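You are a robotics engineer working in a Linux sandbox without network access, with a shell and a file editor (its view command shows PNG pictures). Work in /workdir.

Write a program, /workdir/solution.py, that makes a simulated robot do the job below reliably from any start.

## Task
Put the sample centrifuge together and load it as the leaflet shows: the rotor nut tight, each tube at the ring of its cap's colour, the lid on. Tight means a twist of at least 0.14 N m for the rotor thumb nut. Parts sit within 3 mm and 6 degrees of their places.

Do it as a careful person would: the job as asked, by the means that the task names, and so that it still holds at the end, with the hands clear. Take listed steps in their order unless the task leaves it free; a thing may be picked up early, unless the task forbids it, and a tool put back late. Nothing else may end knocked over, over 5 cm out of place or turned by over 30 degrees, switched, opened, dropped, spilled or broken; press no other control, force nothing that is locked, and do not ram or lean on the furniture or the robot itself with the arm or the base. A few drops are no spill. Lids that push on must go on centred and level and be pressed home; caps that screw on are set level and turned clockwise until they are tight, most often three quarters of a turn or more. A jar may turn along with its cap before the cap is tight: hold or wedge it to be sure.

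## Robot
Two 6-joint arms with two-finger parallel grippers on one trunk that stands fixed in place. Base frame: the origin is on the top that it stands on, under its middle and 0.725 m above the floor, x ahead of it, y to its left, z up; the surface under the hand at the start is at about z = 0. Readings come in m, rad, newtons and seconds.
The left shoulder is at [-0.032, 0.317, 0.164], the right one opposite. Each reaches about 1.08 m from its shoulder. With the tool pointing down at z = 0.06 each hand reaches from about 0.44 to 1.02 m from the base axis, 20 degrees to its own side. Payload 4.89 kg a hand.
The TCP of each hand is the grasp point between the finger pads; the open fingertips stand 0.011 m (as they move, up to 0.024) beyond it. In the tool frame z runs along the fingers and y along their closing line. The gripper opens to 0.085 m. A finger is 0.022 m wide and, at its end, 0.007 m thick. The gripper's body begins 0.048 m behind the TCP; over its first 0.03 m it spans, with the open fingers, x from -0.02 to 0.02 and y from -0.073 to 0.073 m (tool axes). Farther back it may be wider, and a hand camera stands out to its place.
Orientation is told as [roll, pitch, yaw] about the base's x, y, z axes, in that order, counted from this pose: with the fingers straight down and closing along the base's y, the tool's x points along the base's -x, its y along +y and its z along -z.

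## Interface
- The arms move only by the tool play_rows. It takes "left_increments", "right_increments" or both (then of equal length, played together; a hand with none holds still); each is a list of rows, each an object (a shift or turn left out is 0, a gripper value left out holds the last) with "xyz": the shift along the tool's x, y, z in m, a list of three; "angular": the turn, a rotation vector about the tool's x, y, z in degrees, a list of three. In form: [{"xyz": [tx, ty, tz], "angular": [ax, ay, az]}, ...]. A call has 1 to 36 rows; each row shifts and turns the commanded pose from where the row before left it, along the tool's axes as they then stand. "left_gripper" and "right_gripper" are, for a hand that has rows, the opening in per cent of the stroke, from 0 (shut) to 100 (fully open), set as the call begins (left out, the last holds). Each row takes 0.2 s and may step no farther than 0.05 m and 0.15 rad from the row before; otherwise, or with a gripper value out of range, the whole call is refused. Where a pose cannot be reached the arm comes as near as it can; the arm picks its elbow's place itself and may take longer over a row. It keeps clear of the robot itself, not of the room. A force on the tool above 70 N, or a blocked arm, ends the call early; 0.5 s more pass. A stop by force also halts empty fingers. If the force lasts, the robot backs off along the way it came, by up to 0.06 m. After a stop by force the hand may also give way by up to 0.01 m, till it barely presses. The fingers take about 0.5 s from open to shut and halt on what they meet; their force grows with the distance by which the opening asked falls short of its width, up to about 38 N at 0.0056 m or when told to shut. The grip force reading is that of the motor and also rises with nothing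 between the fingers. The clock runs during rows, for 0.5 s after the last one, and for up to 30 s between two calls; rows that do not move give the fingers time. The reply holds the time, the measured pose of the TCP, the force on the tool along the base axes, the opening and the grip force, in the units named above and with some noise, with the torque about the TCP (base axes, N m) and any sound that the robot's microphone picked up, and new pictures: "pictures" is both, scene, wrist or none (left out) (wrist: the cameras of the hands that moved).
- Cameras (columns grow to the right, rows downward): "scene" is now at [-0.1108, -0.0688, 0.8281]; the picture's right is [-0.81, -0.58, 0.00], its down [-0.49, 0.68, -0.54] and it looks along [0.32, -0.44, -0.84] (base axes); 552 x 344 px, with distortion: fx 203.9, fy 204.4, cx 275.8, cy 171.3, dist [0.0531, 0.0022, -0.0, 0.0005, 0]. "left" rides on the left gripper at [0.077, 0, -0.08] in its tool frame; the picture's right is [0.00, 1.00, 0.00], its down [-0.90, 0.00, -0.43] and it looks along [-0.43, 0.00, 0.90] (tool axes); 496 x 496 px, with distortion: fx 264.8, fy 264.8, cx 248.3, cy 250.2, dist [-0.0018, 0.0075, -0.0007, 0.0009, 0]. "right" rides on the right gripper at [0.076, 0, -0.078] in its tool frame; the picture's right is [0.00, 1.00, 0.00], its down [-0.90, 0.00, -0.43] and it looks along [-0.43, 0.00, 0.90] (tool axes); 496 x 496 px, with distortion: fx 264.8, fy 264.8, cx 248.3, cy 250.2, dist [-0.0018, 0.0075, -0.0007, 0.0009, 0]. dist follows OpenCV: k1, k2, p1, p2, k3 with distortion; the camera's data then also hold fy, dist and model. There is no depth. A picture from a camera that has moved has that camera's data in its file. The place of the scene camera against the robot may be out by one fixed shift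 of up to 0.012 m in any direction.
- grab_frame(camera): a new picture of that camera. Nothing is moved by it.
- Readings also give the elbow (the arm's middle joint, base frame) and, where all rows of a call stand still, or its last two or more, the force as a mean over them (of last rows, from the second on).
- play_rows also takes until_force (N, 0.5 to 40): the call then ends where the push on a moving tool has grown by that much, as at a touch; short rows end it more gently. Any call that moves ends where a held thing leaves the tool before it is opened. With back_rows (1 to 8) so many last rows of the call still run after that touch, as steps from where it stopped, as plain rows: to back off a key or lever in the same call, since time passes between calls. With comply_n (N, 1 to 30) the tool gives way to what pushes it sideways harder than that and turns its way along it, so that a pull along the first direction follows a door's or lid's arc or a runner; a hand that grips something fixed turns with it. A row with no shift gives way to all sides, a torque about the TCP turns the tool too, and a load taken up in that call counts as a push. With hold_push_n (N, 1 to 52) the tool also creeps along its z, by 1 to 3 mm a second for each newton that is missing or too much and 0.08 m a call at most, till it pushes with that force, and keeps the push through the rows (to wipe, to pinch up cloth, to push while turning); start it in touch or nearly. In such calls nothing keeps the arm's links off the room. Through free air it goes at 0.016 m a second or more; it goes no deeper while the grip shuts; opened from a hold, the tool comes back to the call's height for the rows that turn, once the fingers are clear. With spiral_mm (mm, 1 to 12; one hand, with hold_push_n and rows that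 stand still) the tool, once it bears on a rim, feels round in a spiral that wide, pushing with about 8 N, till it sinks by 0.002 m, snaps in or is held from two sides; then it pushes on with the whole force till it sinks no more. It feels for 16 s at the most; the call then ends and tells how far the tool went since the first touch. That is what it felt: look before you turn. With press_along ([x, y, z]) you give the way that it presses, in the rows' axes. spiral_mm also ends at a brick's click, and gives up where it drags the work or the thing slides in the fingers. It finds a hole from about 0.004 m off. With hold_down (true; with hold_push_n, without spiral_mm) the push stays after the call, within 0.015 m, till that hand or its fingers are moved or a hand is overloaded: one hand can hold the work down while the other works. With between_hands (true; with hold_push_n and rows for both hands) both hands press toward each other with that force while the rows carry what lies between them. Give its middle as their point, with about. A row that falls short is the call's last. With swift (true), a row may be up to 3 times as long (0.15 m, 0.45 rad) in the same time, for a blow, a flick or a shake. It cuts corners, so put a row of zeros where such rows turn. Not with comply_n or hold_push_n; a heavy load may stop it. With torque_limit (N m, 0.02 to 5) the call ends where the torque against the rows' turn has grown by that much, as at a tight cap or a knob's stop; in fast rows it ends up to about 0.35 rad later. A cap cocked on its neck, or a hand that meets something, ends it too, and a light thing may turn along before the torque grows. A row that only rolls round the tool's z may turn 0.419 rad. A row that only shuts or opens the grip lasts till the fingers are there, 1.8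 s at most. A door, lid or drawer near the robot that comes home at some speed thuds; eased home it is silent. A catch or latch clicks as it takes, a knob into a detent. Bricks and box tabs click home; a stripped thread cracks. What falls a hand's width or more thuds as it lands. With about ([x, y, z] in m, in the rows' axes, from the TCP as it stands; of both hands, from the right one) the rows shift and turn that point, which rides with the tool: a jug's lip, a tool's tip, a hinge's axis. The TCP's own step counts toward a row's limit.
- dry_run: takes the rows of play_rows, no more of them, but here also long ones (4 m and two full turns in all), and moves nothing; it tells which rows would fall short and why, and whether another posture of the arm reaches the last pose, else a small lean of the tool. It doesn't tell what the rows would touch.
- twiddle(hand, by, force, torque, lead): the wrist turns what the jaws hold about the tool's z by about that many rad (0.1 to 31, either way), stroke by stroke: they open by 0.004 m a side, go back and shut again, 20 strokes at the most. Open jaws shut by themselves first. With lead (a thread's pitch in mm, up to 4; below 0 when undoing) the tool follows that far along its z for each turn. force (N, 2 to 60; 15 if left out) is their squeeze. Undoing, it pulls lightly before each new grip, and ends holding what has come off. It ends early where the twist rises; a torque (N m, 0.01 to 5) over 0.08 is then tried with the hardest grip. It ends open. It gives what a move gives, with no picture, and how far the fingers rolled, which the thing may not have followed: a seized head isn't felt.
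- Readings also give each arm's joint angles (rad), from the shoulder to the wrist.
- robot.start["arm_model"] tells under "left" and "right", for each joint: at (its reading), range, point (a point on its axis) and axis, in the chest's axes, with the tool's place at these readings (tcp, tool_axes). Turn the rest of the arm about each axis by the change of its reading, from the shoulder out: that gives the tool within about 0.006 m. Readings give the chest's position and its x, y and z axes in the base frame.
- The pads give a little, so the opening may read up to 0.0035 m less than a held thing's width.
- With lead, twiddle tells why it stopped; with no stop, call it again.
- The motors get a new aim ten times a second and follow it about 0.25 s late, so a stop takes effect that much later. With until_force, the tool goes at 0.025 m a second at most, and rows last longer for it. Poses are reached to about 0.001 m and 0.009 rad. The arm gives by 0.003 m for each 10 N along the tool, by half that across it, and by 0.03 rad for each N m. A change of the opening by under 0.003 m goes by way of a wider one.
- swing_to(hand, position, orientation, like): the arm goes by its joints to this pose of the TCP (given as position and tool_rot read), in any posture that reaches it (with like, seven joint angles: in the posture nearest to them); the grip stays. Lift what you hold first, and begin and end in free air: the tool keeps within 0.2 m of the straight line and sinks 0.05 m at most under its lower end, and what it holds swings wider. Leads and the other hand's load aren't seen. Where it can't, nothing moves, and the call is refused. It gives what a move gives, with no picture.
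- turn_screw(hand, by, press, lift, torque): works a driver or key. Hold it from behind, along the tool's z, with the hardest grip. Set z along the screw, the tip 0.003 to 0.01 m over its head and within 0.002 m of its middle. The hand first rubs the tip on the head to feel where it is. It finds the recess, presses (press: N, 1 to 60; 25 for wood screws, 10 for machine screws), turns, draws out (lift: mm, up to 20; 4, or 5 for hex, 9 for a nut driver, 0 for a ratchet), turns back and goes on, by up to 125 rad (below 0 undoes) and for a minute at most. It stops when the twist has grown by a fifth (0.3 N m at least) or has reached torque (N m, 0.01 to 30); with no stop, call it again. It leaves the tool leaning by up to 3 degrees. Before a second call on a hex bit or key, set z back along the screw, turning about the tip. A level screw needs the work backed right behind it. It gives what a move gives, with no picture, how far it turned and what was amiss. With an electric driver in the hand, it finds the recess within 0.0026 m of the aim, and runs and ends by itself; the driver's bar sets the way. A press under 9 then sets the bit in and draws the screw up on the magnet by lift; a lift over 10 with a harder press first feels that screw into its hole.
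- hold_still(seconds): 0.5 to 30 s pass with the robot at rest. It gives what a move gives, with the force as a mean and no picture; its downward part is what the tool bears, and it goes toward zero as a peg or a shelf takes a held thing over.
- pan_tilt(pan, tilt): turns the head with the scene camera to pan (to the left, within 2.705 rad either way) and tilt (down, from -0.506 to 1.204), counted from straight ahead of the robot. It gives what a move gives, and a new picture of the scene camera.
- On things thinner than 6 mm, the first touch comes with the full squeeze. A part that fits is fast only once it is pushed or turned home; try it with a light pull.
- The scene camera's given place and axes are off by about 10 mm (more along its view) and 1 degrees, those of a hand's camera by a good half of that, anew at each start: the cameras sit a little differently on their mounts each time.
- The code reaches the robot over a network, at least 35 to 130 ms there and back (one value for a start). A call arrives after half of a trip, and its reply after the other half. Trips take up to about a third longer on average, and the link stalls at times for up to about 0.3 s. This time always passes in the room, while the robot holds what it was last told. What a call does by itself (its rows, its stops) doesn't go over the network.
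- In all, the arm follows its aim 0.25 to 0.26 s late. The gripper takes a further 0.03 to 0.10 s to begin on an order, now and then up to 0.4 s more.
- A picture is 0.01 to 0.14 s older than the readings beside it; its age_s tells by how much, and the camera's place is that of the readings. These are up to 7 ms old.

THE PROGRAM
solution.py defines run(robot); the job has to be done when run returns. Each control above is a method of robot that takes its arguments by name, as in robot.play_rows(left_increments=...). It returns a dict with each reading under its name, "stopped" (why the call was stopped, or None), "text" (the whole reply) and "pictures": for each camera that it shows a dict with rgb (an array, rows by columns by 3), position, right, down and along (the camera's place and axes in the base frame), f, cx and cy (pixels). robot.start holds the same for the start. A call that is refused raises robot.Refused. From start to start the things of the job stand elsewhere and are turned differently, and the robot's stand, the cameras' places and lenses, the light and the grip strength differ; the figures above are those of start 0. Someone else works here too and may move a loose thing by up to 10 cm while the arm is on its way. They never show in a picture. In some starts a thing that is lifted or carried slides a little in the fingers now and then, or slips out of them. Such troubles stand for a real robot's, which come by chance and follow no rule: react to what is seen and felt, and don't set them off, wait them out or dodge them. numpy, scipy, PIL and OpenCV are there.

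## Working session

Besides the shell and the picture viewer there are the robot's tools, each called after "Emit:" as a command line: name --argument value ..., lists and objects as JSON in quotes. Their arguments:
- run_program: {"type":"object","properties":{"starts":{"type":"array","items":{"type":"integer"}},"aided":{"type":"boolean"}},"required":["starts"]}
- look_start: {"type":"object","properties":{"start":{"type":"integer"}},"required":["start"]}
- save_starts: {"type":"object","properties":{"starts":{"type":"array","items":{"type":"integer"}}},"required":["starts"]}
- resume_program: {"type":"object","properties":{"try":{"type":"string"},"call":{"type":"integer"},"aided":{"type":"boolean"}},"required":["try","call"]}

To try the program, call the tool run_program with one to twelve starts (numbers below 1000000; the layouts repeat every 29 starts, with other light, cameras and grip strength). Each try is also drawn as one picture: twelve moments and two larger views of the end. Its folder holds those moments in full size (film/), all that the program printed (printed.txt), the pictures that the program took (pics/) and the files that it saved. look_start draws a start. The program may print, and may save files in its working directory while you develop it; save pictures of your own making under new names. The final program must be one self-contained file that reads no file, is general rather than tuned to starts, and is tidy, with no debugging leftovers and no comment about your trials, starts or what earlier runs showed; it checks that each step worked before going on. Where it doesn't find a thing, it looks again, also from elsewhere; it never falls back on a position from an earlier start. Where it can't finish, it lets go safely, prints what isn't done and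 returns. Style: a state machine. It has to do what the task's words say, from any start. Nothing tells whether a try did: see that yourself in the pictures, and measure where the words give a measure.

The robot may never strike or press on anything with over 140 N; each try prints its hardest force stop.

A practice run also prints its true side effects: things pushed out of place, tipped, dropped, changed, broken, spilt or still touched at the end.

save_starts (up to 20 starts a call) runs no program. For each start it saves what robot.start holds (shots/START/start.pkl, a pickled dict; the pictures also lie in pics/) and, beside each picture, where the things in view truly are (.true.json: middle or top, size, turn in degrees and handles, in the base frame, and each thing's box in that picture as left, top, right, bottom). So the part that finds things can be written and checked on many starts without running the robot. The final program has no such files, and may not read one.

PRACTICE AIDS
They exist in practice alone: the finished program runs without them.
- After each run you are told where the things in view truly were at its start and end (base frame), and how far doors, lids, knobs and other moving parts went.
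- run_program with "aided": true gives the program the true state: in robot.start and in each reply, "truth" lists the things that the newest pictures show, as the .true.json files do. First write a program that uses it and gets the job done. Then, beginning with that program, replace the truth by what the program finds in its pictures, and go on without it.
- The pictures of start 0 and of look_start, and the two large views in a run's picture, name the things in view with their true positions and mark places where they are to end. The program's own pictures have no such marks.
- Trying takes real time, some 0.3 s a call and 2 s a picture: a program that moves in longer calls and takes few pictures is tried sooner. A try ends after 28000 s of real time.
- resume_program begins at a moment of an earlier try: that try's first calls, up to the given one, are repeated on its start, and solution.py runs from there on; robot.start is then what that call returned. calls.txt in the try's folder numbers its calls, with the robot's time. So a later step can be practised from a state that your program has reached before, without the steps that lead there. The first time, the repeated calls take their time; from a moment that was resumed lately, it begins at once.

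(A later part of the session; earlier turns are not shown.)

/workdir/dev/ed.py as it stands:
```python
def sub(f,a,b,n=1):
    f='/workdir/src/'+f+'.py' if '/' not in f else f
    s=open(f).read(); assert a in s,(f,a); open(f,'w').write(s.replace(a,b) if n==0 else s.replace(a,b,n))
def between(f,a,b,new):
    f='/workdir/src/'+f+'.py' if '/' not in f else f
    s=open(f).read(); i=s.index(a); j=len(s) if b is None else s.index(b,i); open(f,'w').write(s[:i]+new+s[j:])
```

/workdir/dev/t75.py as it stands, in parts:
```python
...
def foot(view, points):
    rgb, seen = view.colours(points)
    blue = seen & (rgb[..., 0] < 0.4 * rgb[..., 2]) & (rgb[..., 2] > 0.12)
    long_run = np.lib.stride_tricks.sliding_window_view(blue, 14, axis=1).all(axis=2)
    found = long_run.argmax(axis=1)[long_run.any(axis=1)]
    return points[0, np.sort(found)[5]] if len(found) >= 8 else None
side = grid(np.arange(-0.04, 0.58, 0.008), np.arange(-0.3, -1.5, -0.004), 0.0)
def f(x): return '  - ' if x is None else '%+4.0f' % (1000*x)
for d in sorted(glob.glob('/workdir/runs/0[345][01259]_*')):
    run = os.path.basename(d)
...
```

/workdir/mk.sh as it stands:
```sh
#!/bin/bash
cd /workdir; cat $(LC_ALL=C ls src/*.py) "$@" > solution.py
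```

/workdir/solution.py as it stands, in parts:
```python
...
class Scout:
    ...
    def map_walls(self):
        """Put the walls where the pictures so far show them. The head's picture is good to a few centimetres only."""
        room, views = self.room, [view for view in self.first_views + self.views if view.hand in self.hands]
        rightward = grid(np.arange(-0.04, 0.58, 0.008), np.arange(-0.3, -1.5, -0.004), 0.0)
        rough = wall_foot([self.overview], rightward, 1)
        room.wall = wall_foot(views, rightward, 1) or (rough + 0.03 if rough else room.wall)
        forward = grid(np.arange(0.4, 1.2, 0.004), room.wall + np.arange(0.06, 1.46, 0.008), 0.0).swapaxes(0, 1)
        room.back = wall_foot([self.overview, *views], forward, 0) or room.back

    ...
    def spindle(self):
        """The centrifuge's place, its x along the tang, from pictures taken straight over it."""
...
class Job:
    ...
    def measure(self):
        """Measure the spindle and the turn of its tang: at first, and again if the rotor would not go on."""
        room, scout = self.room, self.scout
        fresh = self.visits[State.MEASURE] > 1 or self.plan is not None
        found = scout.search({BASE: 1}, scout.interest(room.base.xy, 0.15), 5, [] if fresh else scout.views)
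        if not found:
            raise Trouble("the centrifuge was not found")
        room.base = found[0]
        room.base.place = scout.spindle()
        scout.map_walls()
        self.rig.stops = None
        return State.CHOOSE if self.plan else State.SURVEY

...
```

Emit:
run_program --starts '[235,236,237,238,239,240,241]'

```text
start 235: the program ran to its end; ended at 1046 s after 368 calls; force stops 0; side effects: none; picture: runs/053_start235/film.png
truly, at the start (base frame, m): rotor middle [0.175, 0.233, 0.013], turned -85.0 degrees; clamp washer middle [0.196, 0.433, 0.005], turned 66.0 degrees; steel bucket middle [0.089, -0.001, 0.032], turned -105.0 degrees; red capped tube middle [0.293, -0.253, 0.056], turned -84.0 degrees; steel bucket middle [0.366, -0.235, 0.032], turned 133.0 degrees; blue capped tube middle [0.279, -0.131, 0.056], turned -84.0 degrees; steel bucket middle [0.203, -0.298, 0.032], turned -150.0 degrees; yellow capped tube middle [0.284, -0.172, 0.056], turned -84.0 degrees; steel bucket middle [0.198, -0.178, 0.032], turned 34.0 degrees; red capped tube middle [0.302, -0.335, 0.056], turned -84.0 degrees; steel bucket middle [0.406, -0.366, 0.032], turned 103.0 degrees; blue capped tube middle [0.288, -0.212, 0.056], turned -84.0 degrees; steel bucket middle [0.221, -0.395, 0.032], turned 163.0 degrees; yellow capped tube middle [0.297, -0.294, 0.056], turned -84.0 degrees; dome lid middle [0.388, 0.266, 0.05], turned -93.0 degrees; rotor thumb nut middle [0.173, 0.366, 0.008], turned 41.0 degrees
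truly, at the end (base frame, m): rotor middle [0.23, 0.01, 0.116], turned -90.0 degrees; clamp washer middle [0.23, 0.01, 0.134], turned 98.0 degrees; steel bucket middle [0.207, -0.03, 0.09], turned 10.0 degrees; red capped tube middle [0.183, 0.01, 0.112], turned -179.0 degrees; steel bucket middle [0.183, 0.01, 0.09], turned -64.0 degrees; blue capped tube middle [0.253, 0.051, 0.112], turned -1.0 degrees; steel bucket middle [0.207, 0.051, 0.09], turned 16.0 degrees; yellow capped tube middle [0.253, -0.029, 0.112], turned -72.0 degrees; steel bucket middle [0.277, 0.011, 0.09], turned 95.0 degrees; red capped tube middle [0.277, 0.011, 0.112], turned 2.0 degrees; steel bucket middle [0.253, -0.03, 0.09], turned 48.0 degrees; blue capped tube middle [0.207, -0.03, 0.112], turned -141.0 degrees; steel bucket middle [0.253, 0.051, 0.09], turned 156.0 degrees; yellow capped tube middle [0.207, 0.051, 0.112], turned 39.0 degrees; dome lid middle [0.23, 0.01, 0.145], turned -128.0 degrees; rotor thumb nut middle [0.23, 0.01, 0.146], turned -101.0 degrees
grip: the fingers met something on their way to the bucket
Done: the centrifuge is loaded and shut.
calls 368 time 1046.1 pics 74 cpu 128 MB 545

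start 236: the program ran to its end; ended at 1065 s after 348 calls; force stops 0; side effects: none; picture: runs/053_start236/film.png
truly, at the start (base frame, m): rotor middle [0.144, -0.268, 0.013], turned 3.0 degrees; clamp washer middle [0.267, -0.112, 0.005], turned -145.0 degrees; steel bucket middle [0.508, -0.854, 0.032], turned -57.0 degrees; red capped tube middle [0.376, -0.723, 0.056], turned -89.0 degrees; steel bucket middle [0.357, -0.894, 0.032], turned 67.0 degrees; blue capped tube middle [0.373, -0.6, 0.056], turned -89.0 degrees; steel bucket middle [0.314, -0.743, 0.032], turned 0.0 degrees; yellow capped tube middle [0.374, -0.641, 0.056], turned -89.0 degrees; steel bucket middle [0.161, -0.68, 0.032], turned 2.0 degrees; red capped tube middle [0.378, -0.805, 0.056], turned -89.0 degrees; steel bucket middle [0.297, -0.876, 0.032], turned 92.0 degrees; blue capped tube middle [0.375, -0.682, 0.056], turned -89.0 degrees; steel bucket middle [0.088, -0.763, 0.032], turned -105.0 degrees; yellow capped tube middle [0.377, -0.764, 0.056], turned -89.0 degrees; dome lid middle [0.481, -0.166, 0.05], turned 104.0 degrees; rotor thumb nut middle [0.296, -0.03, 0.008], turned 173.0 degrees
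truly, at the end (base frame, m): rotor middle [0.33, -0.44, 0.116], turned -92.0 degrees; clamp washer middle [0.33, -0.44, 0.134], turned 158.0 degrees; steel bucket middle [0.308, -0.399, 0.09], turned 104.0 degrees; red capped tube middle [0.377, -0.441, 0.112], turned -2.0 degrees; steel bucket middle [0.377, -0.441, 0.09], turned 138.0 degrees; blue capped tube middle [0.355, -0.4, 0.112], turned 15.0 degrees; steel bucket middle [0.353, -0.481, 0.09], turned -40.0 degrees; yellow capped tube middle [0.352, -0.482, 0.112], turned -71.0 degrees; steel bucket middle [0.355, -0.4, 0.09], turned 25.0 degrees; red capped tube middle [0.284, -0.439, 0.112], turned -29.0 degrees; steel bucket middle [0.284, -0.438, 0.09], turned 120.0 degrees; blue capped tube middle [0.305, -0.48, 0.112], turned -176.0 degrees; steel bucket middle [0.305, -0.48, 0.09], turned 151.0 degrees; yellow capped tube middle [0.308, -0.399, 0.112], turned 92.0 degrees; dome lid middle [0.331, -0.44, 0.145], turned 57.0 degrees; rotor thumb nut middle [0.33, -0.44, 0.146], turned 100.0 degrees
grip: the bucket did not come up
Done: the centrifuge is loaded and shut.
calls 348 time 1064.8 pics 74 cpu 328 MB 341

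start 237: the program ran to its end; ended at 973 s after 350 calls; force stops 0; side effects: none; picture: runs/053_start237/film.png
truly, at the start (base frame, m): rotor middle [0.05, 0.146, 0.013], turned 7.0 degrees; clamp washer middle [0.235, 0.227, 0.005], turned 133.0 degrees; steel bucket middle [0.412, -0.025, 0.032], turned -56.0 degrees; red capped tube middle [0.315, -0.26, 0.056], turned -90.0 degrees; steel bucket middle [0.408, -0.309, 0.032], turned 78.0 degrees; blue capped tube middle [0.315, -0.137, 0.056], turned -90.0 degrees; steel bucket middle [0.108, -0.261, 0.032], turned -6.0 degrees; yellow capped tube middle [0.315, -0.178, 0.056], turned -90.0 degrees; steel bucket middle [0.127, -0.022, 0.032], turned -58.0 degrees; red capped tube middle [0.315, -0.342, 0.056], turned -90.0 degrees; steel bucket middle [0.138, -0.092, 0.032], turned 12.0 degrees; blue capped tube middle [0.315, -0.219, 0.056], turned -90.0 degrees; steel bucket middle [0.387, -0.233, 0.032], turned -71.0 degrees; yellow capped tube middle [0.315, -0.301, 0.056], turned -90.0 degrees; dome lid middle [0.442, 0.284, 0.05], turned -83.0 degrees; rotor thumb nut middle [0.205, 0.294, 0.008], turned -53.0 degrees
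truly, at the end (base frame, m): rotor middle [0.28, 0.01, 0.116], turned 92.0 degrees; clamp washer middle [0.28, 0.01, 0.134], turned 137.0 degrees; steel bucket middle [0.258, -0.031, 0.09], turned -11.0 degrees; red capped tube middle [0.326, 0.012, 0.112], turned 180.0 degrees; steel bucket middle [0.326, 0.012, 0.09], turned 74.0 degrees; blue capped tube middle [0.258, -0.031, 0.112], turned -164.0 degrees; steel bucket middle [0.255, 0.05, 0.09], turned -168.0 degrees; yellow capped tube middle [0.304, -0.028, 0.112], turned -56.0 degrees; steel bucket middle [0.302, 0.052, 0.09], turned 71.0 degrees; red capped tube middle [0.234, 0.008, 0.112], turned 180.0 degrees; steel bucket middle [0.305, -0.029, 0.09], turned 55.0 degrees; blue capped tube middle [0.302, 0.052, 0.112], turned -36.0 degrees; steel bucket middle [0.233, 0.008, 0.09], turned 97.0 degrees; yellow capped tube middle [0.255, 0.05, 0.112], turned 37.0 degrees; dome lid middle [0.281, 0.01, 0.145], turned -133.0 degrees; rotor thumb nut middle [0.28, 0.01, 0.146], turned -56.0 degrees
grip: the lid was not between the fingers
#326 moved lid [19. 69.  0.]
Done: the centrifuge is loaded and shut.
calls 350 time 973.2 pics 72 cpu 127 MB 545

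start 238: the program ran to its end; ended at 932 s after 349 calls; force stops 0; side effects: none; picture: runs/053_start238/film.png
truly, at the start (base frame, m): rotor middle [0.252, 0.234, 0.013], turned -76.0 degrees; clamp washer middle [0.157, -0.083, 0.005], turned 144.0 degrees; steel bucket middle [0.292, -0.457, 0.032], turned 129.0 degrees; red capped tube middle [0.367, -0.263, 0.056], turned -104.0 degrees; steel bucket middle [0.461, -0.081, 0.032], turned 31.0 degrees; blue capped tube middle [0.398, -0.144, 0.056], turned -104.0 degrees; steel bucket middle [0.468, -0.32, 0.032], turned -143.0 degrees; yellow capped tube middle [0.388, -0.184, 0.056], turned -104.0 degrees; steel bucket middle [0.146, -0.171, 0.032], turned 117.0 degrees; red capped tube middle [0.347, -0.343, 0.056], turned -104.0 degrees; steel bucket middle [0.432, -0.403, 0.032], turned -1.0 degrees; blue capped tube middle [0.378, -0.224, 0.056], turned -104.0 degrees; steel bucket middle [0.196, -0.271, 0.032], turned -51.0 degrees; yellow capped tube middle [0.357, -0.303, 0.056], turned -104.0 degrees; dome lid middle [0.48, 0.245, 0.05], turned -90.0 degrees; rotor thumb nut middle [0.403, 0.381, 0.008], turned 129.0 degrees
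truly, at the end (base frame, m): rotor middle [0.33, 0.01, 0.116], turned -91.0 degrees; clamp washer middle [0.33, 0.01, 0.134], turned 69.0 degrees; steel bucket middle [0.355, 0.05, 0.09], turned -85.0 degrees; red capped tube middle [0.284, 0.011, 0.112], turned 3.0 degrees; steel bucket middle [0.308, 0.05, 0.09], turned -13.0 degrees; blue capped tube middle [0.306, -0.029, 0.112], turned 170.0 degrees; steel bucket middle [0.284, 0.011, 0.09], turned 34.0 degrees; yellow capped tube middle [0.352, -0.03, 0.112], turned 128.0 degrees; steel bucket middle [0.377, 0.009, 0.09], turned 178.0 degrees; red capped tube middle [0.377, 0.009, 0.112], turned -180.0 degrees; steel bucket middle [0.306, -0.03, 0.09], turned 144.0 degrees; blue capped tube middle [0.355, 0.051, 0.112], turned -62.0 degrees; steel bucket middle [0.352, -0.031, 0.09], turned -40.0 degrees; yellow capped tube middle [0.308, 0.05, 0.112], turned 22.0 degrees; dome lid middle [0.33, 0.01, 0.145], turned -127.0 degrees; rotor thumb nut middle [0.33, 0.01, 0.146], turned 168.0 degrees
grip: the rotor was not between the fingers
#55 moved rotor [-40. -11.   0.]
Done: the centrifuge is loaded and shut.
calls 349 time 932.3 pics 69 cpu 101 MB 545

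start 239: the program ran to its end; ended at 1025 s after 364 calls; force stops 0; side effects: none; picture: runs/053_start239/film.png
truly, at the start (base frame, m): rotor middle [0.214, 0.226, 0.013], turned -72.0 degrees; clamp washer middle [0.12, 0.09, 0.005], turned -113.0 degrees; steel bucket middle [0.124, -0.118, 0.032], turned -73.0 degrees; red capped tube middle [0.306, -0.267, 0.056], turned -83.0 degrees; steel bucket middle [0.42, -0.071, 0.032], turned 140.0 degrees; blue capped tube middle [0.292, -0.145, 0.056], turned -83.0 degrees; steel bucket middle [0.458, -0.425, 0.032], turned 94.0 degrees; yellow capped tube middle [0.296, -0.186, 0.056], turned -83.0 degrees; steel bucket middle [0.053, -0.144, 0.032], turned -70.0 degrees; red capped tube middle [0.316, -0.348, 0.056], turned -83.0 degrees; steel bucket middle [0.416, -0.262, 0.032], turned 174.0 degrees; blue capped tube middle [0.301, -0.226, 0.056], turned -83.0 degrees; steel bucket middle [0.402, -0.188, 0.032], turned -69.0 degrees; yellow capped tube middle [0.311, -0.308, 0.056], turned -83.0 degrees; dome lid middle [0.459, 0.257, 0.05], turned 176.0 degrees; rotor thumb nut middle [0.19, 0.362, 0.008], turned 12.0 degrees
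truly, at the end (base frame, m): rotor middle [0.28, 0.01, 0.116], turned -89.0 degrees; clamp washer middle [0.28, 0.01, 0.134], turned -138.0 degrees; steel bucket middle [0.256, 0.05, 0.09], turned 121.0 degrees; red capped tube middle [0.233, 0.01, 0.112], turned 172.0 degrees; steel bucket middle [0.304, -0.031, 0.09], turned -96.0 degrees; blue capped tube middle [0.303, 0.051, 0.112], turned 16.0 degrees; steel bucket middle [0.257, -0.031, 0.09], turned -128.0 degrees; yellow capped tube middle [0.303, -0.03, 0.112], turned -67.0 degrees; steel bucket middle [0.303, 0.051, 0.09], turned 79.0 degrees; red capped tube middle [0.326, 0.011, 0.112], turned -8.0 degrees; steel bucket middle [0.233, 0.01, 0.09], turned -14.0 degrees; blue capped tube middle [0.258, -0.03, 0.112], turned -151.0 degrees; steel bucket middle [0.326, 0.011, 0.09], turned -87.0 degrees; yellow capped tube middle [0.256, 0.05, 0.112], turned 44.0 degrees; dome lid middle [0.281, 0.009, 0.145], turned 139.0 degrees; rotor thumb nut middle [0.28, 0.01, 0.146], turned 38.0 degrees
grip: the rotor was not between the fingers
#62 moved rotor [-73.   6.   0.]
Done: the centrifuge is loaded and shut.
calls 364 time 1024.7 pics 75 cpu 139 MB 359

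start 240: the program ran to its end; ended at 973 s after 348 calls; force stops 0; side effects: none; picture: runs/053_start240/film.png
truly, at the start (base frame, m): rotor middle [0.184, 0.225, 0.013], turned -29.0 degrees; clamp washer middle [0.332, 0.412, 0.005], turned -90.0 degrees; steel bucket middle [0.185, -0.319, 0.032], turned -114.0 degrees; red capped tube middle [0.373, -0.258, 0.056], turned -86.0 degrees; steel bucket middle [0.192, 0.074, 0.032], turned -54.0 degrees; blue capped tube middle [0.364, -0.135, 0.056], turned -86.0 degrees; steel bucket middle [0.452, -0.168, 0.032], turned 150.0 degrees; yellow capped tube middle [0.367, -0.176, 0.056], turned -86.0 degrees; steel bucket middle [0.117, -0.057, 0.032], turned 44.0 degrees; red capped tube middle [0.379, -0.34, 0.056], turned -86.0 degrees; steel bucket middle [0.464, -0.226, 0.032], turned 160.0 degrees; blue capped tube middle [0.37, -0.217, 0.056], turned -86.0 degrees; steel bucket middle [0.415, -0.404, 0.032], turned 78.0 degrees; yellow capped tube middle [0.376, -0.299, 0.056], turned -86.0 degrees; dome lid middle [0.535, 0.262, 0.05], turned -90.0 degrees; rotor thumb nut middle [0.349, 0.226, 0.008], turned -136.0 degrees
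truly, at the end (base frame, m): rotor middle [0.33, 0.01, 0.116], turned -93.0 degrees; clamp washer middle [0.33, 0.01, 0.134], turned -164.0 degrees; steel bucket middle [0.356, 0.049, 0.09], turned 20.0 degrees; red capped tube middle [0.377, 0.008, 0.112], turned -176.0 degrees; steel bucket middle [0.282, 0.012, 0.09], turned 136.0 degrees; blue capped tube middle [0.305, -0.028, 0.112], turned -177.0 degrees; steel bucket middle [0.31, 0.052, 0.09], turned -110.0 degrees; yellow capped tube middle [0.351, -0.031, 0.112], turned -68.0 degrees; steel bucket middle [0.351, -0.031, 0.09], turned -57.0 degrees; red capped tube middle [0.283, 0.012, 0.112], turned 167.0 degrees; steel bucket middle [0.377, 0.008, 0.09], turned -150.0 degrees; blue capped tube middle [0.356, 0.049, 0.112], turned -47.0 degrees; steel bucket middle [0.305, -0.028, 0.09], turned -135.0 degrees; yellow capped tube middle [0.31, 0.052, 0.112], turned 40.0 degrees; dome lid middle [0.33, 0.009, 0.145], turned -131.0 degrees; rotor thumb nut middle [0.33, 0.01, 0.146], turned -148.0 degrees
Done: the centrifuge is loaded and shut.
calls 348 time 972.9 pics 69 cpu 108 MB 539

start 241: the program ran to its end; ended at 985 s after 351 calls; force stops 0; side effects: none; picture: runs/053_start241/film.png
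truly, at the start (base frame, m): rotor middle [0.188, -0.084, 0.013], turned -32.0 degrees; clamp washer middle [0.333, -0.176, 0.005], turned -122.0 degrees; steel bucket middle [0.416, -0.51, 0.032], turned 63.0 degrees; red capped tube middle [0.334, -0.604, 0.056], turned -94.0 degrees; steel bucket middle [0.18, -0.512, 0.032], turned 75.0 degrees; blue capped tube middle [0.344, -0.481, 0.056], turned -94.0 degrees; steel bucket middle [0.069, -0.652, 0.032], turned -110.0 degrees; yellow capped tube middle [0.341, -0.522, 0.056], turned -94.0 degrees; steel bucket middle [0.154, -0.288, 0.032], turned -50.0 degrees; red capped tube middle [0.328, -0.686, 0.056], turned -94.0 degrees; steel bucket middle [0.436, -0.613, 0.032], turned -97.0 degrees; blue capped tube middle [0.338, -0.563, 0.056], turned -94.0 degrees; steel bucket middle [0.393, -0.807, 0.032], turned 6.0 degrees; yellow capped tube middle [0.331, -0.645, 0.056], turned -94.0 degrees; dome lid middle [0.495, -0.048, 0.05], turned -172.0 degrees; rotor thumb nut middle [0.23, 0.064, 0.008], turned 88.0 degrees
truly, at the end (base frame, m): rotor middle [0.33, -0.34, 0.116], turned -89.0 degrees; clamp washer middle [0.33, -0.34, 0.134], turned -87.0 degrees; steel bucket middle [0.376, -0.34, 0.09], turned 96.0 degrees; red capped tube middle [0.375, -0.34, 0.112], turned -9.0 degrees; steel bucket middle [0.352, -0.3, 0.09], turned 139.0 degrees; blue capped tube middle [0.308, -0.382, 0.112], turned -172.0 degrees; steel bucket middle [0.353, -0.38, 0.09], turned -8.0 degrees; yellow capped tube middle [0.353, -0.38, 0.112], turned -59.0 degrees; steel bucket middle [0.307, -0.382, 0.09], turned -85.0 degrees; red capped tube middle [0.284, -0.342, 0.112], turned 175.0 degrees; steel bucket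 middle [0.284, -0.341, 0.09], turned 140.0 degrees; blue capped tube middle [0.352, -0.3, 0.112], turned 24.0 degrees; steel bucket middle [0.306, -0.3, 0.09], turned 176.0 degrees; yellow capped tube middle [0.306, -0.301, 0.112], turned 75.0 degrees; dome lid middle [0.331, -0.339, 0.145], turned 141.0 degrees; rotor thumb nut middle [0.33, -0.34, 0.146], turned -13.0 degrees
grip: the lid was not between the fingers
#333 moved lid [ 9. 70.  0.]
Done: the centrifuge is loaded and shut.
calls 351 time 985.0 pics 72 cpu 106 MB 540
```

```bash
cd /workdir; grep -n -B9 -A14 "TROUBLE the fingers met" runs/053_start235/log.txt | cut -c1-230; echo ======; grep -n -B10 -A14 "TROUBLE the bucket did not" runs/053_start236/log.txt | cut -c1-260
```

```text
281-  plan 19.39 left [ 0.089  -0.0013]  2.29 -0.26 True
282-APPROACH [bucket 6] #220 t=718 cpu=99
283-    #222 r 11  p[ 0.3558 -0.1221  0.3616] r[-0.002 -0.007  0.786] w0.0855 F[0.9, -0.4, 0.0] e[-1.2  0.9  1.6] 
284-    #224 l 25 {'left_gripper': 56.47058823529411} p[ 0.0921 -0.0042  0.1401] r[-0.005 -0.26   2.281] w0.0483 F[0.6, 0.1, -0.1] e[ 0.7 -0.  -1.9] 
285-  spot ([0.0891, -0.0017, 0.0], [0.1, -0.4, 0.0], np.float64(0.91))
286-GRIP [bucket 6] #224 t=730 cpu=101
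287-    #225 l 14 {'until_force': 5} p[ 0.0931 -0.0032  0.0782] r[-0.005 -0.26   2.283] w0.0483 F[2.0, -0.2, -0.9] e[ 2.1  1.3 -2.5] 
288-    #226 l 3 {'until_force': 5} p[ 0.0914 -0.0049  0.074 ] r[-0.007 -0.26   2.283] w0.0483 F[-1.1, -0.1, 1.7] e[ 1.8  0.8 -0.3] stopped in row 3 (left hand): the force on the tool changed by as much as was asked; the commanded
289-    #227 l 3  p[ 0.0913 -0.0041  0.141 ] r[-0.005 -0.258  2.283] w0.0483 F[0.2, 0.2, 1.1] e[-0.3  0.4 -1. ] 
290:  TROUBLE the fingers met something on their way to the bucket
291-RECOVER [bucket 6] #227 t=736 cpu=101
292-CHOOSE [bucket 6] #227 t=736 cpu=101
293-  plan 21.34 right [ 0.0891 -0.0017]  2.55 -0.26 True
294-APPROACH [bucket 6] #227 t=736 cpu=103
295-    #229 l 27  p[0.2723 0.2089 0.3609] r[ 0.    -0.003 -0.782] w0.0483 F[0.1, 0.1, 0.5] e[0.2 1.  0.9] 
296-    #231 r 24 {'right_gripper': 56.47058823529411} p[ 0.0915 -0.0017  0.1419] r[-0.004 -0.253  2.548] w0.0484 F[0.0, -0.6, 0.1] e[-0.7  2.1 -0.1] 
297-  spot ([0.089, -0.0015, 0.0], [-0.1, 0.2, 0.0], np.float64(0.88))
298-GRIP [bucket 6] #231 t=750 cpu=104
299-    #232 r 14 {'until_force': 5} p[ 0.0927 -0.0043  0.0796] r[-0.004 -0.253  2.548] w0.0484 F[-0.5, 0.9, 0.2] e[-0.   1.2  0.5] 
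300-    #233 r 3 {'until_force': 5} p[ 0.0922 -0.0032  0.072 ] r[-0.004 -0.253  2.548] w0.0484 F[1.1, 0.8, -0.2] e[0.  1.5 0.4] 
301-    #234 r 4 {'right_gripper': 0.0} p[ 0.0922 -0.003   0.0721] r[-0.005 -0.253  2.548] w0.0269 F[-0.8, 0.9, 0.1] e[0.  1.7 0.5] 
302-    #235 r 6  p[ 0.0922 -0.0028  0.1421] r[-0.005 -0.253  2.548] w0.0269 F[-0.4, -0.7, -0.3] e[0.1 0.8 0.1] 
303-CARRY [bucket 6] #235 t=759 cpu=104
304-    #237 r 36  p[0.2444 0.0107 0.2943] r[ 0.002 -0.22  -0.73 ] w0.0269 F[-0.3, 0.3, -0.9] e[-1.1  2.3  1.2] 
======
222-CHOOSE [bucket 5] #180 t=642 cpu=218
223-  plan 4.96 right [ 0.1605 -0.6803]  0.11 0.35 True
224-APPROACH [bucket 5] #180 t=642 cpu=219
225-    #182 r 17 {'right_gripper': 56.47058823529411} p[ 0.1658 -0.6796  0.1446] r[-0.004  0.348  0.11 ] w0.0482 F[-0.2, -1.4, 0.6] e[0.3 0.1 3. ] 
226-  spot ([0.1608, -0.6803, 0.0], [0.2, -0.0, 0.0], np.float64(0.93))
227-GRIP [bucket 5] #182 t=647 cpu=219
228-    #183 r 14 {'until_force': 5} p[ 0.1673 -0.6801  0.0797] r[-0.004  0.348  0.108] w0.0482 F[0.1, -0.3, -0.2] e[ 1.9 -0.2  2. ] 
229-    #184 r 3 {'until_force': 5} p[ 0.165  -0.6799  0.0731] r[-0.004  0.348  0.108] w0.0482 F[-0.8, -0.4, 0.0] e[ 1.  -0.3  2.4] 
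230-    #185 r 4 {'right_gripper': 0.0} p[ 0.165  -0.68    0.0733] r[-0.004  0.348  0.108] w0.0264 F[-0.1, 0.8, 1.6] e[ 1.  -0.4  2.6] 
231-    #186 r 6  p[ 0.1686 -0.6793  0.1431] r[-0.004  0.348  0.108] w0.0 F[-0.4, -0.4, 0.5] e[2.9 0.5 1.5] 
232:  TROUBLE the bucket did not come up
233-RECOVER [bucket 5] #186 t=656 cpu=219
234-    #187 r 3 {'right_gripper': 56.47058823529411} p[ 0.1687 -0.6793  0.143 ] r[-0.004  0.348  0.108] w0.0484 F[0.1, -1.0, -0.2] e[3.  0.5 1.4] 
235-    #188 r 6  p[ 0.1706 -0.6798  0.2146] r[-0.004  0.348  0.108] w0.0484 F[0.9, -0.4, -0.2] e[ 1.9 -0.5  1.1] 
236-SEARCH [bucket 5] #188 t=659 cpu=219
237-    #190 r 5 {'right_gripper': 99.99999999999999} p[ 0.2244 -0.6994  0.2918] r[-0.001  0.253  0.004] w0.0854 F[-0.1, 0.0, 0.4] e[4.4 0.6 1.8] 
238-    #192 r 16 {'right_gripper': 99.99999999999999} p[ 0.3236 -0.7998  0.2917] r[-0.004  0.248 -1.567] w0.0854 F[0.3, 0.2, -0.3] e[3.6 0.2 1.7] 
239-  cands [(0.0885, -0.7635, np.False_, 1.13), (0.1724, -0.7104, -0.37, 0.98)]
240-CHOOSE [bucket 5] #192 t=671 cpu=231
241-  plan 9.67 right [ 0.1724 -0.7104]  2.77 -0.35 False
242-APPROACH [bucket 5] #192 t=671 cpu=232
243-    #194 r 19 {'right_gripper': 44.705882352941174} p[ 0.2042 -0.7216  0.0983] r[ 0.005 -0.352  2.771] w0.0383 F[0.1, -0.2, 0.4] e[3.  0.1 0.5] 
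244-  spot ([0.1449, -0.6958, 0.0108], [1.8, 3.2, 0.0], np.float64(0.87))
245-GRIP [bucket 5] #194 t=682 cpu=235
246-    #195 r 14 {'until_force': 5} p[ 0.2018 -0.7205  0.0366] r[ 0.004 -0.354  2.754] w0.0383 F[-0.3, 1.5, 0.1] e[ 2.  -0.9  2.2] 
```

```bash
cd /workdir; grep -v '^    #' runs/053_start236/log.txt | grep -E "^(CHOOSE|APPROACH|  plan|SET_DOWN|SEARCH)" | cut -c1-110 | sed -n 1,45p
```

```text
CHOOSE [rotor] #54 t=206 cpu=195
  plan 6.77 right [ 0.1445 -0.2686]  1.59 0.35 True
APPROACH [rotor] #54 t=206 cpu=204
CHOOSE [washer] #70 t=256 cpu=205
  plan 0.02 right [ 0.2676 -0.1123]  0.45 0.0 True
APPROACH [washer] #70 t=256 cpu=206
CHOOSE [nut] #88 t=289 cpu=207
  plan 0.01 right [ 0.2961 -0.0295]  0.77 0.0 True
APPROACH [nut] #88 t=289 cpu=207
CHOOSE [bucket 1] #120 t=499 cpu=209
  plan 4.17 right [ 0.296  -0.8763]  -0.83 0.17 True
APPROACH [bucket 1] #120 t=499 cpu=213
CHOOSE [bucket 2] #136 t=538 cpu=214
  plan 1.25 right [ 0.3569 -0.8937]  -1.27 0.0 True
APPROACH [bucket 2] #136 t=538 cpu=214
CHOOSE [bucket 3] #150 t=572 cpu=215
  plan 1.47 right [ 0.5073 -0.8539]  -0.77 0.0 True
APPROACH [bucket 3] #150 t=572 cpu=216
CHOOSE [bucket 4] #166 t=609 cpu=217
  plan 1.34 right [ 0.3137 -0.7433]  -0.38 0.0 True
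APPROACH [bucket 4] #166 t=609 cpu=217
CHOOSE [bucket 5] #180 t=642 cpu=218
  plan 4.96 right [ 0.1605 -0.6803]  0.11 0.35 True
APPROACH [bucket 5] #180 t=642 cpu=219
SEARCH [bucket 5] #188 t=659 cpu=219
CHOOSE [bucket 5] #192 t=671 cpu=231
  plan 9.67 right [ 0.1724 -0.7104]  2.77 -0.35 False
APPROACH [bucket 5] #192 t=671 cpu=232
SET_DOWN [bucket 5] #198 t=693 cpu=235
CHOOSE [bucket 5] #204 t=733 cpu=308
  plan 8.47 right [ 0.0885 -0.7635]  0.08 0.76 True
APPROACH [bucket 5] #204 t=733 cpu=309
CHOOSE [bucket 6] #221 t=773 cpu=310
  plan 15.82 right [ 0.176 -0.709]  -0.37 0.6 True
APPROACH [bucket 6] #221 t=773 cpu=311
CHOOSE [tube 1] #238 t=816 cpu=315
  plan 2.87 right [ 0.3784 -0.8048] red -1.4 0.17 True
APPROACH [tube 1] #238 t=816 cpu=317
CHOOSE [tube 2] #254 t=856 cpu=318
  plan 0.09 right [ 0.3763 -0.7229] red -1.55 0.0 True
APPROACH [tube 2] #254 t=856 cpu=318
CHOOSE [tube 3] #270 t=890 cpu=319
  plan 0.26 right [ 0.3775 -0.7632] yellow -1.09 0.0 True
APPROACH [tube 3] #270 t=890 cpu=319
CHOOSE [tube 4] #286 t=927 cpu=321
```

```bash
cd /workdir; grep -v '^    #' runs/053_start236/log.txt | cut -c1-130 | sed -n 1,14p; sed -n '/^SET_DOWN \[bucket 5\]/,/^CHOOSE/p' runs/053_start236/log.txt | cut -c1-170; sed -n '/^CHOOSE \[bucket 6\]/,/^CHOOSE \[tube 1/p' runs/053_start236/log.txt | cut -c1-170
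```

```text
BEGIN [rotor] #0 t=0 cpu=2
UNFOLD [rotor] #0 t=0 cpu=2
LOCATE [rotor] #0 t=0 cpu=2
  wall -0.9780000000000006 base [ 0.3258 -0.4385  0.    ] 0.0 [('rotor', '', 0.14, -0.271, 0.52)]
  walls off 0.021 0.012
CALIBRATE [rotor] #4 t=13 cpu=4
  mounts {'left': array([-0.0019, -0.0062,  0.0055,  0.0041, -0.0045,  0.0131]), 'right': array([-0.0045,  0.0012, -0.007 ,  0.014
MEASURE [rotor] #44 t=148 cpu=162
  wall -1.0360000000000007 base [ 0.3302 -0.4396 -0.0004] 1.546574199429867 [('rotor', '', 0.14, -0.271, 0.52)]
  walls off -0.036 -0.000
SURVEY [rotor] #48 t=165 cpu=166
  wall -0.9920000000000007 base [ 0.3302 -0.4396 -0.0004] 1.546574199429867 [('rotor', '', 0.145, -0.269, 4.84), ('washer', '', 0.
  walls off 0.008 -0.000
CHOOSE [rotor] #54 t=206 cpu=195
SET_DOWN [bucket 5] #198 t=693 cpu=235
    #200 r 3  p[ 0.2047 -0.718   0.1005] r[ 0.004 -0.353  2.772] w0.0282 F[-0.5, 0.4, -1.2] e[1.6 0.7 2.4] 
  in_hand bucket d [-0.5 -0.   0.2] turn [-0.002 -0.    -0.004] match 0.95
    #201 r 2  p[ 0.2053 -0.7188  0.0809] r[ 0.004 -0.353  2.772] w0.0282 F[-0.8, -0.1, 1.0] e[ 1.6 -0.1  2. ] 
    #202 r 19 {'until_force': 3} p[ 0.2056 -0.7203  0.0289] r[ 0.004 -0.354  2.771] w0.0282 F[0.5, 1.0, 0.8] e[ 1.9 -1.6  3. ] stopped in row 19 (right hand): the force o
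    #203 r 3 {'right_gripper': 56.47058823529411} p[ 0.2056 -0.7203  0.0289] r[ 0.004 -0.354  2.771] w0.0481 F[-0.2, 0.0, -0.2] e[0. 0. 0.] 
    #204 r 5  p[ 0.205  -0.7198  0.0994] r[ 0.005 -0.352  2.772] w0.0481 F[0.2, -0.5, 0.0] e[-0.6  0.5  0.5] 
CHOOSE [bucket 5] #204 t=733 cpu=308
CHOOSE [bucket 6] #221 t=773 cpu=310
  plan 15.82 right [ 0.176 -0.709]  -0.37 0.6 True
APPROACH [bucket 6] #221 t=773 cpu=311
    #223 r 19 {'right_gripper': 44.705882352941174} p[ 0.2425 -0.7352  0.0863] r[ 0.005  0.6   -0.363] w0.0383 F[-0.5, 0.5, -0.1] e[-0.5 -0.4  0.9] 
  spot ([0.1465, -0.6977, 0.0108], [-0.1, 0.0, 0.0], np.float64(0.8))
GRIP [bucket 6] #223 t=778 cpu=315
    #224 r 14 {'until_force': 5} p[ 0.2089 -0.7209  0.0331] r[ 0.007  0.601 -0.354] w0.0383 F[0.9, 0.0, 0.1] e[-1.5  0.1  0.5] 
    #225 r 3 {'until_force': 5} p[ 0.2064 -0.7199  0.0262] r[ 0.007  0.601 -0.354] w0.0383 F[0.1, 0.8, 1.2] e[-1.3  0.2 -0.9] 
    #226 r 4 {'right_gripper': 0.0} p[ 0.2064 -0.7198  0.0262] r[ 0.007  0.601 -0.354] w0.0279 F[0.0, 0.5, 0.3] e[-1.3  0.3 -0.9] 
    #227 r 6  p[ 0.241  -0.7331  0.0851] r[ 0.003  0.599 -0.356] w0.0279 F[-0.5, 0.5, -0.9] e[-2.3  0.7 -0.3] 
CARRY [bucket 6] #227 t=790 cpu=315
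    #229 r 36  p[ 0.4407 -0.4241  0.299 ] r[ 0.002 -0.705 -1.56 ] w0.0279 F[-0.5, -0.4, 0.4] e[-1.8  0.4 -1. ] 
    #230 r 9  p[ 0.3539 -0.3896  0.2536] r[ 0.    -0.916 -1.759] w0.0279 F[-0.5, -0.6, -1.1] e[-2.6 -1.3 -1. ] 
  in_hand bucket d [0.4 0.2 0.4] turn [ 0.002 -0.    -0.003] match 0.90
FIT [bucket 6] #230 t=801 cpu=315
    #231 r 14 {'until_force': 6} p[ 0.3555 -0.3882  0.1918] r[ 0.    -0.916 -1.757] w0.0279 F[0.3, -0.1, -0.1] e[-0.7  0.  -0.4] 
    #232 r 2 {'until_force': 6} p[ 0.3556 -0.3883  0.1877] r[ 0.    -0.916 -1.759] w0.0279 F[-0.4, 0.5, -0.3] e[-1.2 -0.1 -0.5] 
    #233 r 2 {'until_force': 6} p[ 0.3554 -0.3884  0.1837] r[ 0.    -0.916 -1.759] w0.0279 F[-0.3, 0.5, -0.6] e[-1.9 -0.4 -0.5] 
    #234 r 2 {'until_force': 6} p[ 0.3564 -0.3875  0.1796] r[ 0.    -0.916 -1.759] w0.0279 F[-0.2, 0.1, -0.7] e[-1.5  0.2 -0.6] 
    #235 r 16 {'until_force': 7} p[ 0.3569 -0.387   0.1371] r[ 0.    -0.916 -1.759] w0.0279 F[-0.4, -0.2, -1.8] e[-0.9  1.2  1.5] 
    #236 r 3 {'right_gripper': 47.05882352941176} p[ 0.3569 -0.387   0.137 ] r[ 0.    -0.916 -1.759] w0.0412 F[-0.6, 0.8, 0.9] e[-0.9  1.2  1.4] 
    #237 r 6  p[ 0.3545 -0.3866  0.2129] r[ 0.    -0.914 -1.758] w0.0412 F[-0.2, -0.4, -0.6] e[-2.4  0.4  0.9] 
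CHECK [bucket 6] #237 t=815 cpu=315
    #238 r 2 {'right_gripper': 99.99999999999999} p[ 0.3546 -0.3867  0.2128] r[ 0.    -0.916 -1.759] w0.085 F[0.4, -0.2, -0.5] e[-2.3  0.3  0.8] 
  home True bucket d [-0.2  0.4  0. ] z 0.058 match 0.96 shown 1.00
CHOOSE [tube 1] #238 t=816 cpu=315
```

```bash
cd /workdir; sed -n '/^LOCATE/,/^MEASURE/p' runs/053_start236/log.txt | cut -c1-200; cd dev; sed -i "s#glob.glob('/workdir/runs/0\[345\]\[01259\]_\*')#glob.glob('/workdir/runs/'+sys.argv[1])#" t75.py; python3 t75.py '05[23]_*'; for d in ../runs/053_*; do echo $d $(grep 'walls off' $d/log.txt | cut -c12-); done
```

```text
LOCATE [rotor] #0 t=0 cpu=2
    #2 r 28 {'right_gripper': 99.99999999999999} p[ 0.2194 -0.2007  0.2887] r[-0.002  0.253 -3.142] w0.0852 F[0.9, -0.2, 0.6] e[-0.6 -0.7 -1.3] 
    #4 r 17 {'right_gripper': 99.99999999999999} p[ 0.3183 -0.6011  0.2909] r[-0.002  0.25   1.567] w0.0852 F[1.1, 0.5, 0.2] e[-1.7 -1.1  0.9] 
  wall -0.9780000000000006 base [ 0.3258 -0.4385  0.    ] 0.0 [('rotor', '', 0.14, -0.271, 0.52)]
  walls off 0.021 0.012
CALIBRATE [rotor] #4 t=13 cpu=4
    #6 l 21 {'left_gripper': 99.99999999999999} p[ 0.2565 -0.0993  0.2508] r[-0.002  0.553  1.744] w0.0851 F[0.4, -1.3, 0.2] e[-0.4 -0.  -0.1] 
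    #8 r 22  p[ 0.3339 -0.898   0.3596] r[-0.002  0.002 -1.047] w0.0852 F[0.3, -0.1, -0.2] e[-1.1 -1.7 -0.4] 
    #10 l 18 {'left_gripper': 99.99999999999999} p[ 0.0615 -0.2139  0.1493] r[ 0.003 -0.197  1.044] w0.0851 F[0.0, -0.2, 0.2] e[-0.3  0.7  0.1] 
    #12 l 36  p[0.5419 0.6237 0.3764] r[ 0.002 -0.044  1.026] w0.0851 F[0.8, 0.6, 0.4] e[ 0.2 -0.8  1.3] 
    #13 l 15  p[0.3335 0.8974 0.3625] r[0.004 0.002 1.045] w0.0851 F[0.2, -1.3, -1.0] e[-1.5  1.1  2.5] 
    #15 r 23  p[ 0.3178 -0.2705  0.4993] r[-0.003  0.     0.523] w0.0852 F[-1.0, -0.7, 0.8] e[-2.  -0.5 -0.7] 
    #17 l 36 {'left_gripper': 99.99999999999999} p[ 0.1412 -0.1175  0.1773] r[ 0.002  0.103 -0.276] w0.0851 F[0.7, 1.2, 0.8] e[0.2 0.2 1.5] 
    #18 l 14 {'left_gripper': 99.99999999999999} p[ 0.1912 -0.2709  0.1581] r[-0.002  0.548  0.003] w0.0851 F[0.3, 0.6, 0.1] e[ 0.2 -0.2 -0. ] 
    #20 r 5  p[ 0.4237 -0.2122  0.619 ] r[-0.002  0.     0.522] w0.0852 F[-0.1, -0.5, 0.1] e[-0.  -2.2 -1. ] 
    #22 l 10 {'left_gripper': 99.99999999999999} p[ 0.2759 -0.1942  0.288 ] r[-0.002  0.199 -0.695] w0.0851 F[0.0, -0.6, -0.2] e[-0.2  1.5  0.9] 
    #24 r 27  p[-0.2009 -0.2713  0.6216] r[-0.004  0.     2.621] w0.0852 F[0.4, -1.5, 0.4] e[-1.1 -1.3  1.6] 
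    #26 l 14 {'left_gripper': 99.99999999999999} p[ 0.0334 -0.2889  0.1766] r[ 0.    -0.197 -1.396] w0.0851 F[-0.6, -0.2, -0.2] e[-0.4 -0.2  1.8] 
    #28 l 21 {'left_gripper': 99.99999999999999} p[ 0.2047 -0.2705  0.1521] r[-0.003 -0.199  3.141] w0.0851 F[-0.3, -0.1, 0.3] e[-0.   0.2 -0.6] 
    #30 l 18  p[ 0.3334 -0.0568  0.3607] r[-0.002 -0.002 -1.04 ] w0.0851 F[0.1, -1.2, -0.2] e[-1.6 -0.5  0.7] 
    #32 r 24 {'right_gripper': 99.99999999999999} p[ 0.2314 -0.2445  0.1495] r[ 0.    -0.202  1.749] w0.0852 F[-0.2, -0.3, -0.1] e[-1.   0.2  0.3] 
    #34 r 27 {'right_gripper': 99.99999999999999} p[-0.0491 -0.1857  0.252 ] r[-0.001  0.548 -2.791] w0.0852 F[0.0, 0.8, -0.3] e[ 0.2 -0.5  1.1] 
    #36 r 14 {'right_gripper': 99.99999999999999} p[-0.0601 -0.2154  0.2519] r[-0.004  0.548  2.096] w0.0852 F[-0.7, 0.2, 0.1] e[-0.1 -0.8  1. ] 
    #38 l 4  p[0.2691 0.0565 0.3606] r[ 0.002  0.    -1.044] w0.0851 F[-0.9, 0.4, 0.4] e[-0.9  0.2  0.6] 
    #40 r 23 {'right_gripper': 99.99999999999999} p[ 0.1797 -0.2372  0.158 ] r[0.007 0.551 0.703] w0.0852 F[0.1, 0.4, 0.1] e[ 0.6  0.6 -0.1] 
    #42 r 14 {'right_gripper': 99.99999999999999} p[ 0.1811 -0.1838  0.1499] r[ 0.005 -0.197 -0.351] w0.0852 F[0.2, -0.6, 0.6] e[-0.4  0.3  0.7] 
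    #44 r 20 {'right_gripper': 99.99999999999999} p[ 0.1895 -0.2299  0.1527] r[-0.002 -0.197 -2.44 ] w0.0852 F[-1.2, -0.4, 0.4] e[-0.  -0.9 -0. ] 
  mounts {'left': array([-0.0019, -0.0062,  0.0055,  0.0041, -0.0045,  0.0131]), 'right': array([-0.0045,  0.0012, -0.007 ,  0.014 ,  0.0045, -0.0034])}
MEASURE [rotor] #44 t=148 cpu=162
 228 side  +14  -10 | 10 10              back   -8   -4  +28 | -0 -0
 229 side   +6  +18 | 6 10 10 10         back   -2  -10  +14 | 2 -2
 230 side   +8  -20 | 8 8 8              back   +4   -   +32 | -0 4 4
 231 side   +8   -8 | 8 8 8              back   -8   -8  +12 | -0 -0
 232 side  +12  +20 | 8 8 8              back   -0  +12  -28 | -0 -0 4 4 4
 233 side   -   -32 | 8 8                back   -0   -   +20 | -0 260 -0
 234 side  +12   +8 | 8 8 8 8 8          back   +4  -12  -12 | -0 -0 -0
 235 side  +14  +18 | 10                 back   -4   -8  +20 | 0 0 0 0 0
 236 side   -    -8 | -36 8              back  +12   +8   +4 | -0 -0
 237 side   +2  +26 | 6 10 6             back   +2   -2  -18 | 2 -2 -2
 238 side   +2  +34 | 6 10 6             back   -4   +0   -8 | 0 0
 239 side  +10   +6 | 6 10 10            back  -10   -2   +2 | -2 2
 240 side   +6  -26 | 10 10              back  +12   -4  +24 | -0 -0
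 241 side   +8   +8 | 8 8 8              back   +4  +60  -32 | 0 52
../runs/053_start235 0.015 -0.005 0.010 0.000 0.010 0.000
../runs/053_start236 0.021 0.012 -0.036 -0.000 0.008 -0.000
../runs/053_start237 -0.003 -0.003 0.006 -0.002 0.006 -0.002
../runs/053_start238 -0.010 -0.005 0.006 0.000 0.006 0.000
../runs/053_start239 0.009 -0.008 0.006 -0.002 0.010 -0.002
../runs/053_start240 0.005 0.010 0.010 -0.000 0.010 -0.000
../runs/053_start241 0.005 0.005 0.008 0.000 0.008 0.000
```

```bash
cd /workdir/dev; python3 - <<'E'
s=open('t75.py').read()
s=s.replace("""    found = long_run.argmax(axis=1)[long_run.any(axis=1)]
""","""    first = long_run.argmax(axis=1)
    found = first[long_run.any(axis=1) & seen[np.arange(len(first)), first - 3]]
""")
open('t75.py','w').write(s)
E
python3 t75.py '0[45][0-9]_*'
```

```text
 200 side  +26  +14 | 6 10 10            back   +6  -10   -2 | 2 -2 6 2
 201 side   +4  +20 | 8 8 8              back   -4   +4   -8 | -0 -0 -0 -0
 203 side   +8  +44 | 8 8                back   -4  -12  -32 | -0 4 4
 205 side  +12   +4 | 8 8 8 8            back   -4   +0  -28 | 0 0 0
 206 side   +2  -26 | 6 6 10 6 130       back   +0   -4  +20 | 0 0 0 0
 207 side   -   -52 | 8 -4               back   -8   +8  +16 | -0 -0
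 208 side  +10  +26 | 6 10 10            back   -2   +2   -6 | 2 -2 -2
 210 side   +2  +18 | 6 10               back   +2   +2   +2 | 2 -2 6 -2
 211 side   +6   -6 | 6 6                back   +0   +0  +40 | 0 0
1190 side  +40  -20 | 40 8 8             back  +16  -84   +4 | 0 -100 4
 204 side   +8   +8 | 8 8 8              back   -0   -    +4 | -0
 206 side   +2  -26 | 6 10 6             back   -0   -4  +20 | -0 -0 -0 -0 -0
 209 side  +14   -2 | 6 10 6             back   +0   -4  -12 | 0 0
 212 side   -   -20 | 8 8                back   +8   -   +20 | -0
 213 side   +8   -4 | 8 8                back  +12   -8  +28 | -0 -0
 214 side   -0  -20 | 8 8 8 8            back   -8  +32  +28 | -0 4 40
 215 side   -0   -4 | 8 -0 8             back   +4  +12  +12 | -0 -0 -0 4
 216 side   +6  +34 | 10 -2 6            back  +16   +0  -28 | 0 0 0 8
 217 side  +12  +32 | 8 8                back   -    +2  +22 | -2 -2
 218 side   +4   -4 | 8 8                back   -4 +260   -4 | 0
 219 side  +12  +20 | 8 8                back   -0   -0   -0 | -0 -0
 220 side   -2   -6 | 6 -2 6             back   -2   +2  +18 | 2 -2
 221 side  +10   -6 | 6 -2 10            back   +8   +8  +28 | 0 0 4
 222 side   +2  -22 | 6 2 10             back   +2   +6   -6 | -2 -2 2 6 -2
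 223 side   -   -32 | 8 8 8 8            back  -16   -8  -28 | -0 4 24 -0
 224 side   +4  +28 | 4 8 8              back   -4   -8   -0 | -0 -0
 225 side   +8  -32 | 8 8 8 8            back   -4   +4  +40 | 0 4 4 0
 226 side   -4  +28 | 8 8                back   -8  +20   -4 | 0 0
 227 side   +4  +20 | 8 -0 8             back   -4   +0   +4 | 0 0 8
 228 side  +14  -10 | 10 10              back   -8   -4  +28 | -0 -0
 229 side   +6  +18 | 6 10 10 10         back   -2  -10  +14 | 2 -2
 230 side   +8  -20 | 8 8 8              back   +4   -   +32 | -0 4 4
 231 side   +8   -8 | 8 8 8              back   -8   -8  +12 | -0 -0
 232 side  +12  +20 | 8 8 8              back   -0  +12  -28 | -0 -0 4 4 4
 233 side   -   -32 | 8 8                back   -0   -   +20 | -0 -0
 234 side  +12   +8 | 8 8 8 8 8          back   +4  -12  -12 | -0 -0 -0
 235 side  +14  +18 | 10                 back   -4   -8  +20 | 0 0 0 0 0
 236 side   -    -8 | -36 8              back  +12   +8   +4 | -0
 237 side   +2  +26 | 6 10 6             back   +2   -2  -18 | 2 -2 -2
 238 side   +2  +34 | 6 10 6             back   -4   +0   -8 | 0 0
 239 side  +10   +6 | 6 10 10            back  -10   -2   +2 | -2 2
 240 side   +6  -26 | 10 10              back  +12   -4  +24 | -0 -0
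 241 side   +8   +8 | 8 8 8              back   +4  +60  -32 | 0 52
```

```bash
cd /workdir/dev; python3 - <<'E'
from ed import *
sub('h_job', "        room.base.place = scout.spindle()\n        scout.map_walls()\n", "        room.base.place = scout.spindle()\n")
sub('f_scout', "rough + 0.03 if rough", "rough + 0.04 if rough")
E
cd ..; cp -r src dev/src_054; ./mk.sh dev/log.py; python3 -c "import ast;ast.parse(open('solution.py').read())"
```

```text
(no output)
```

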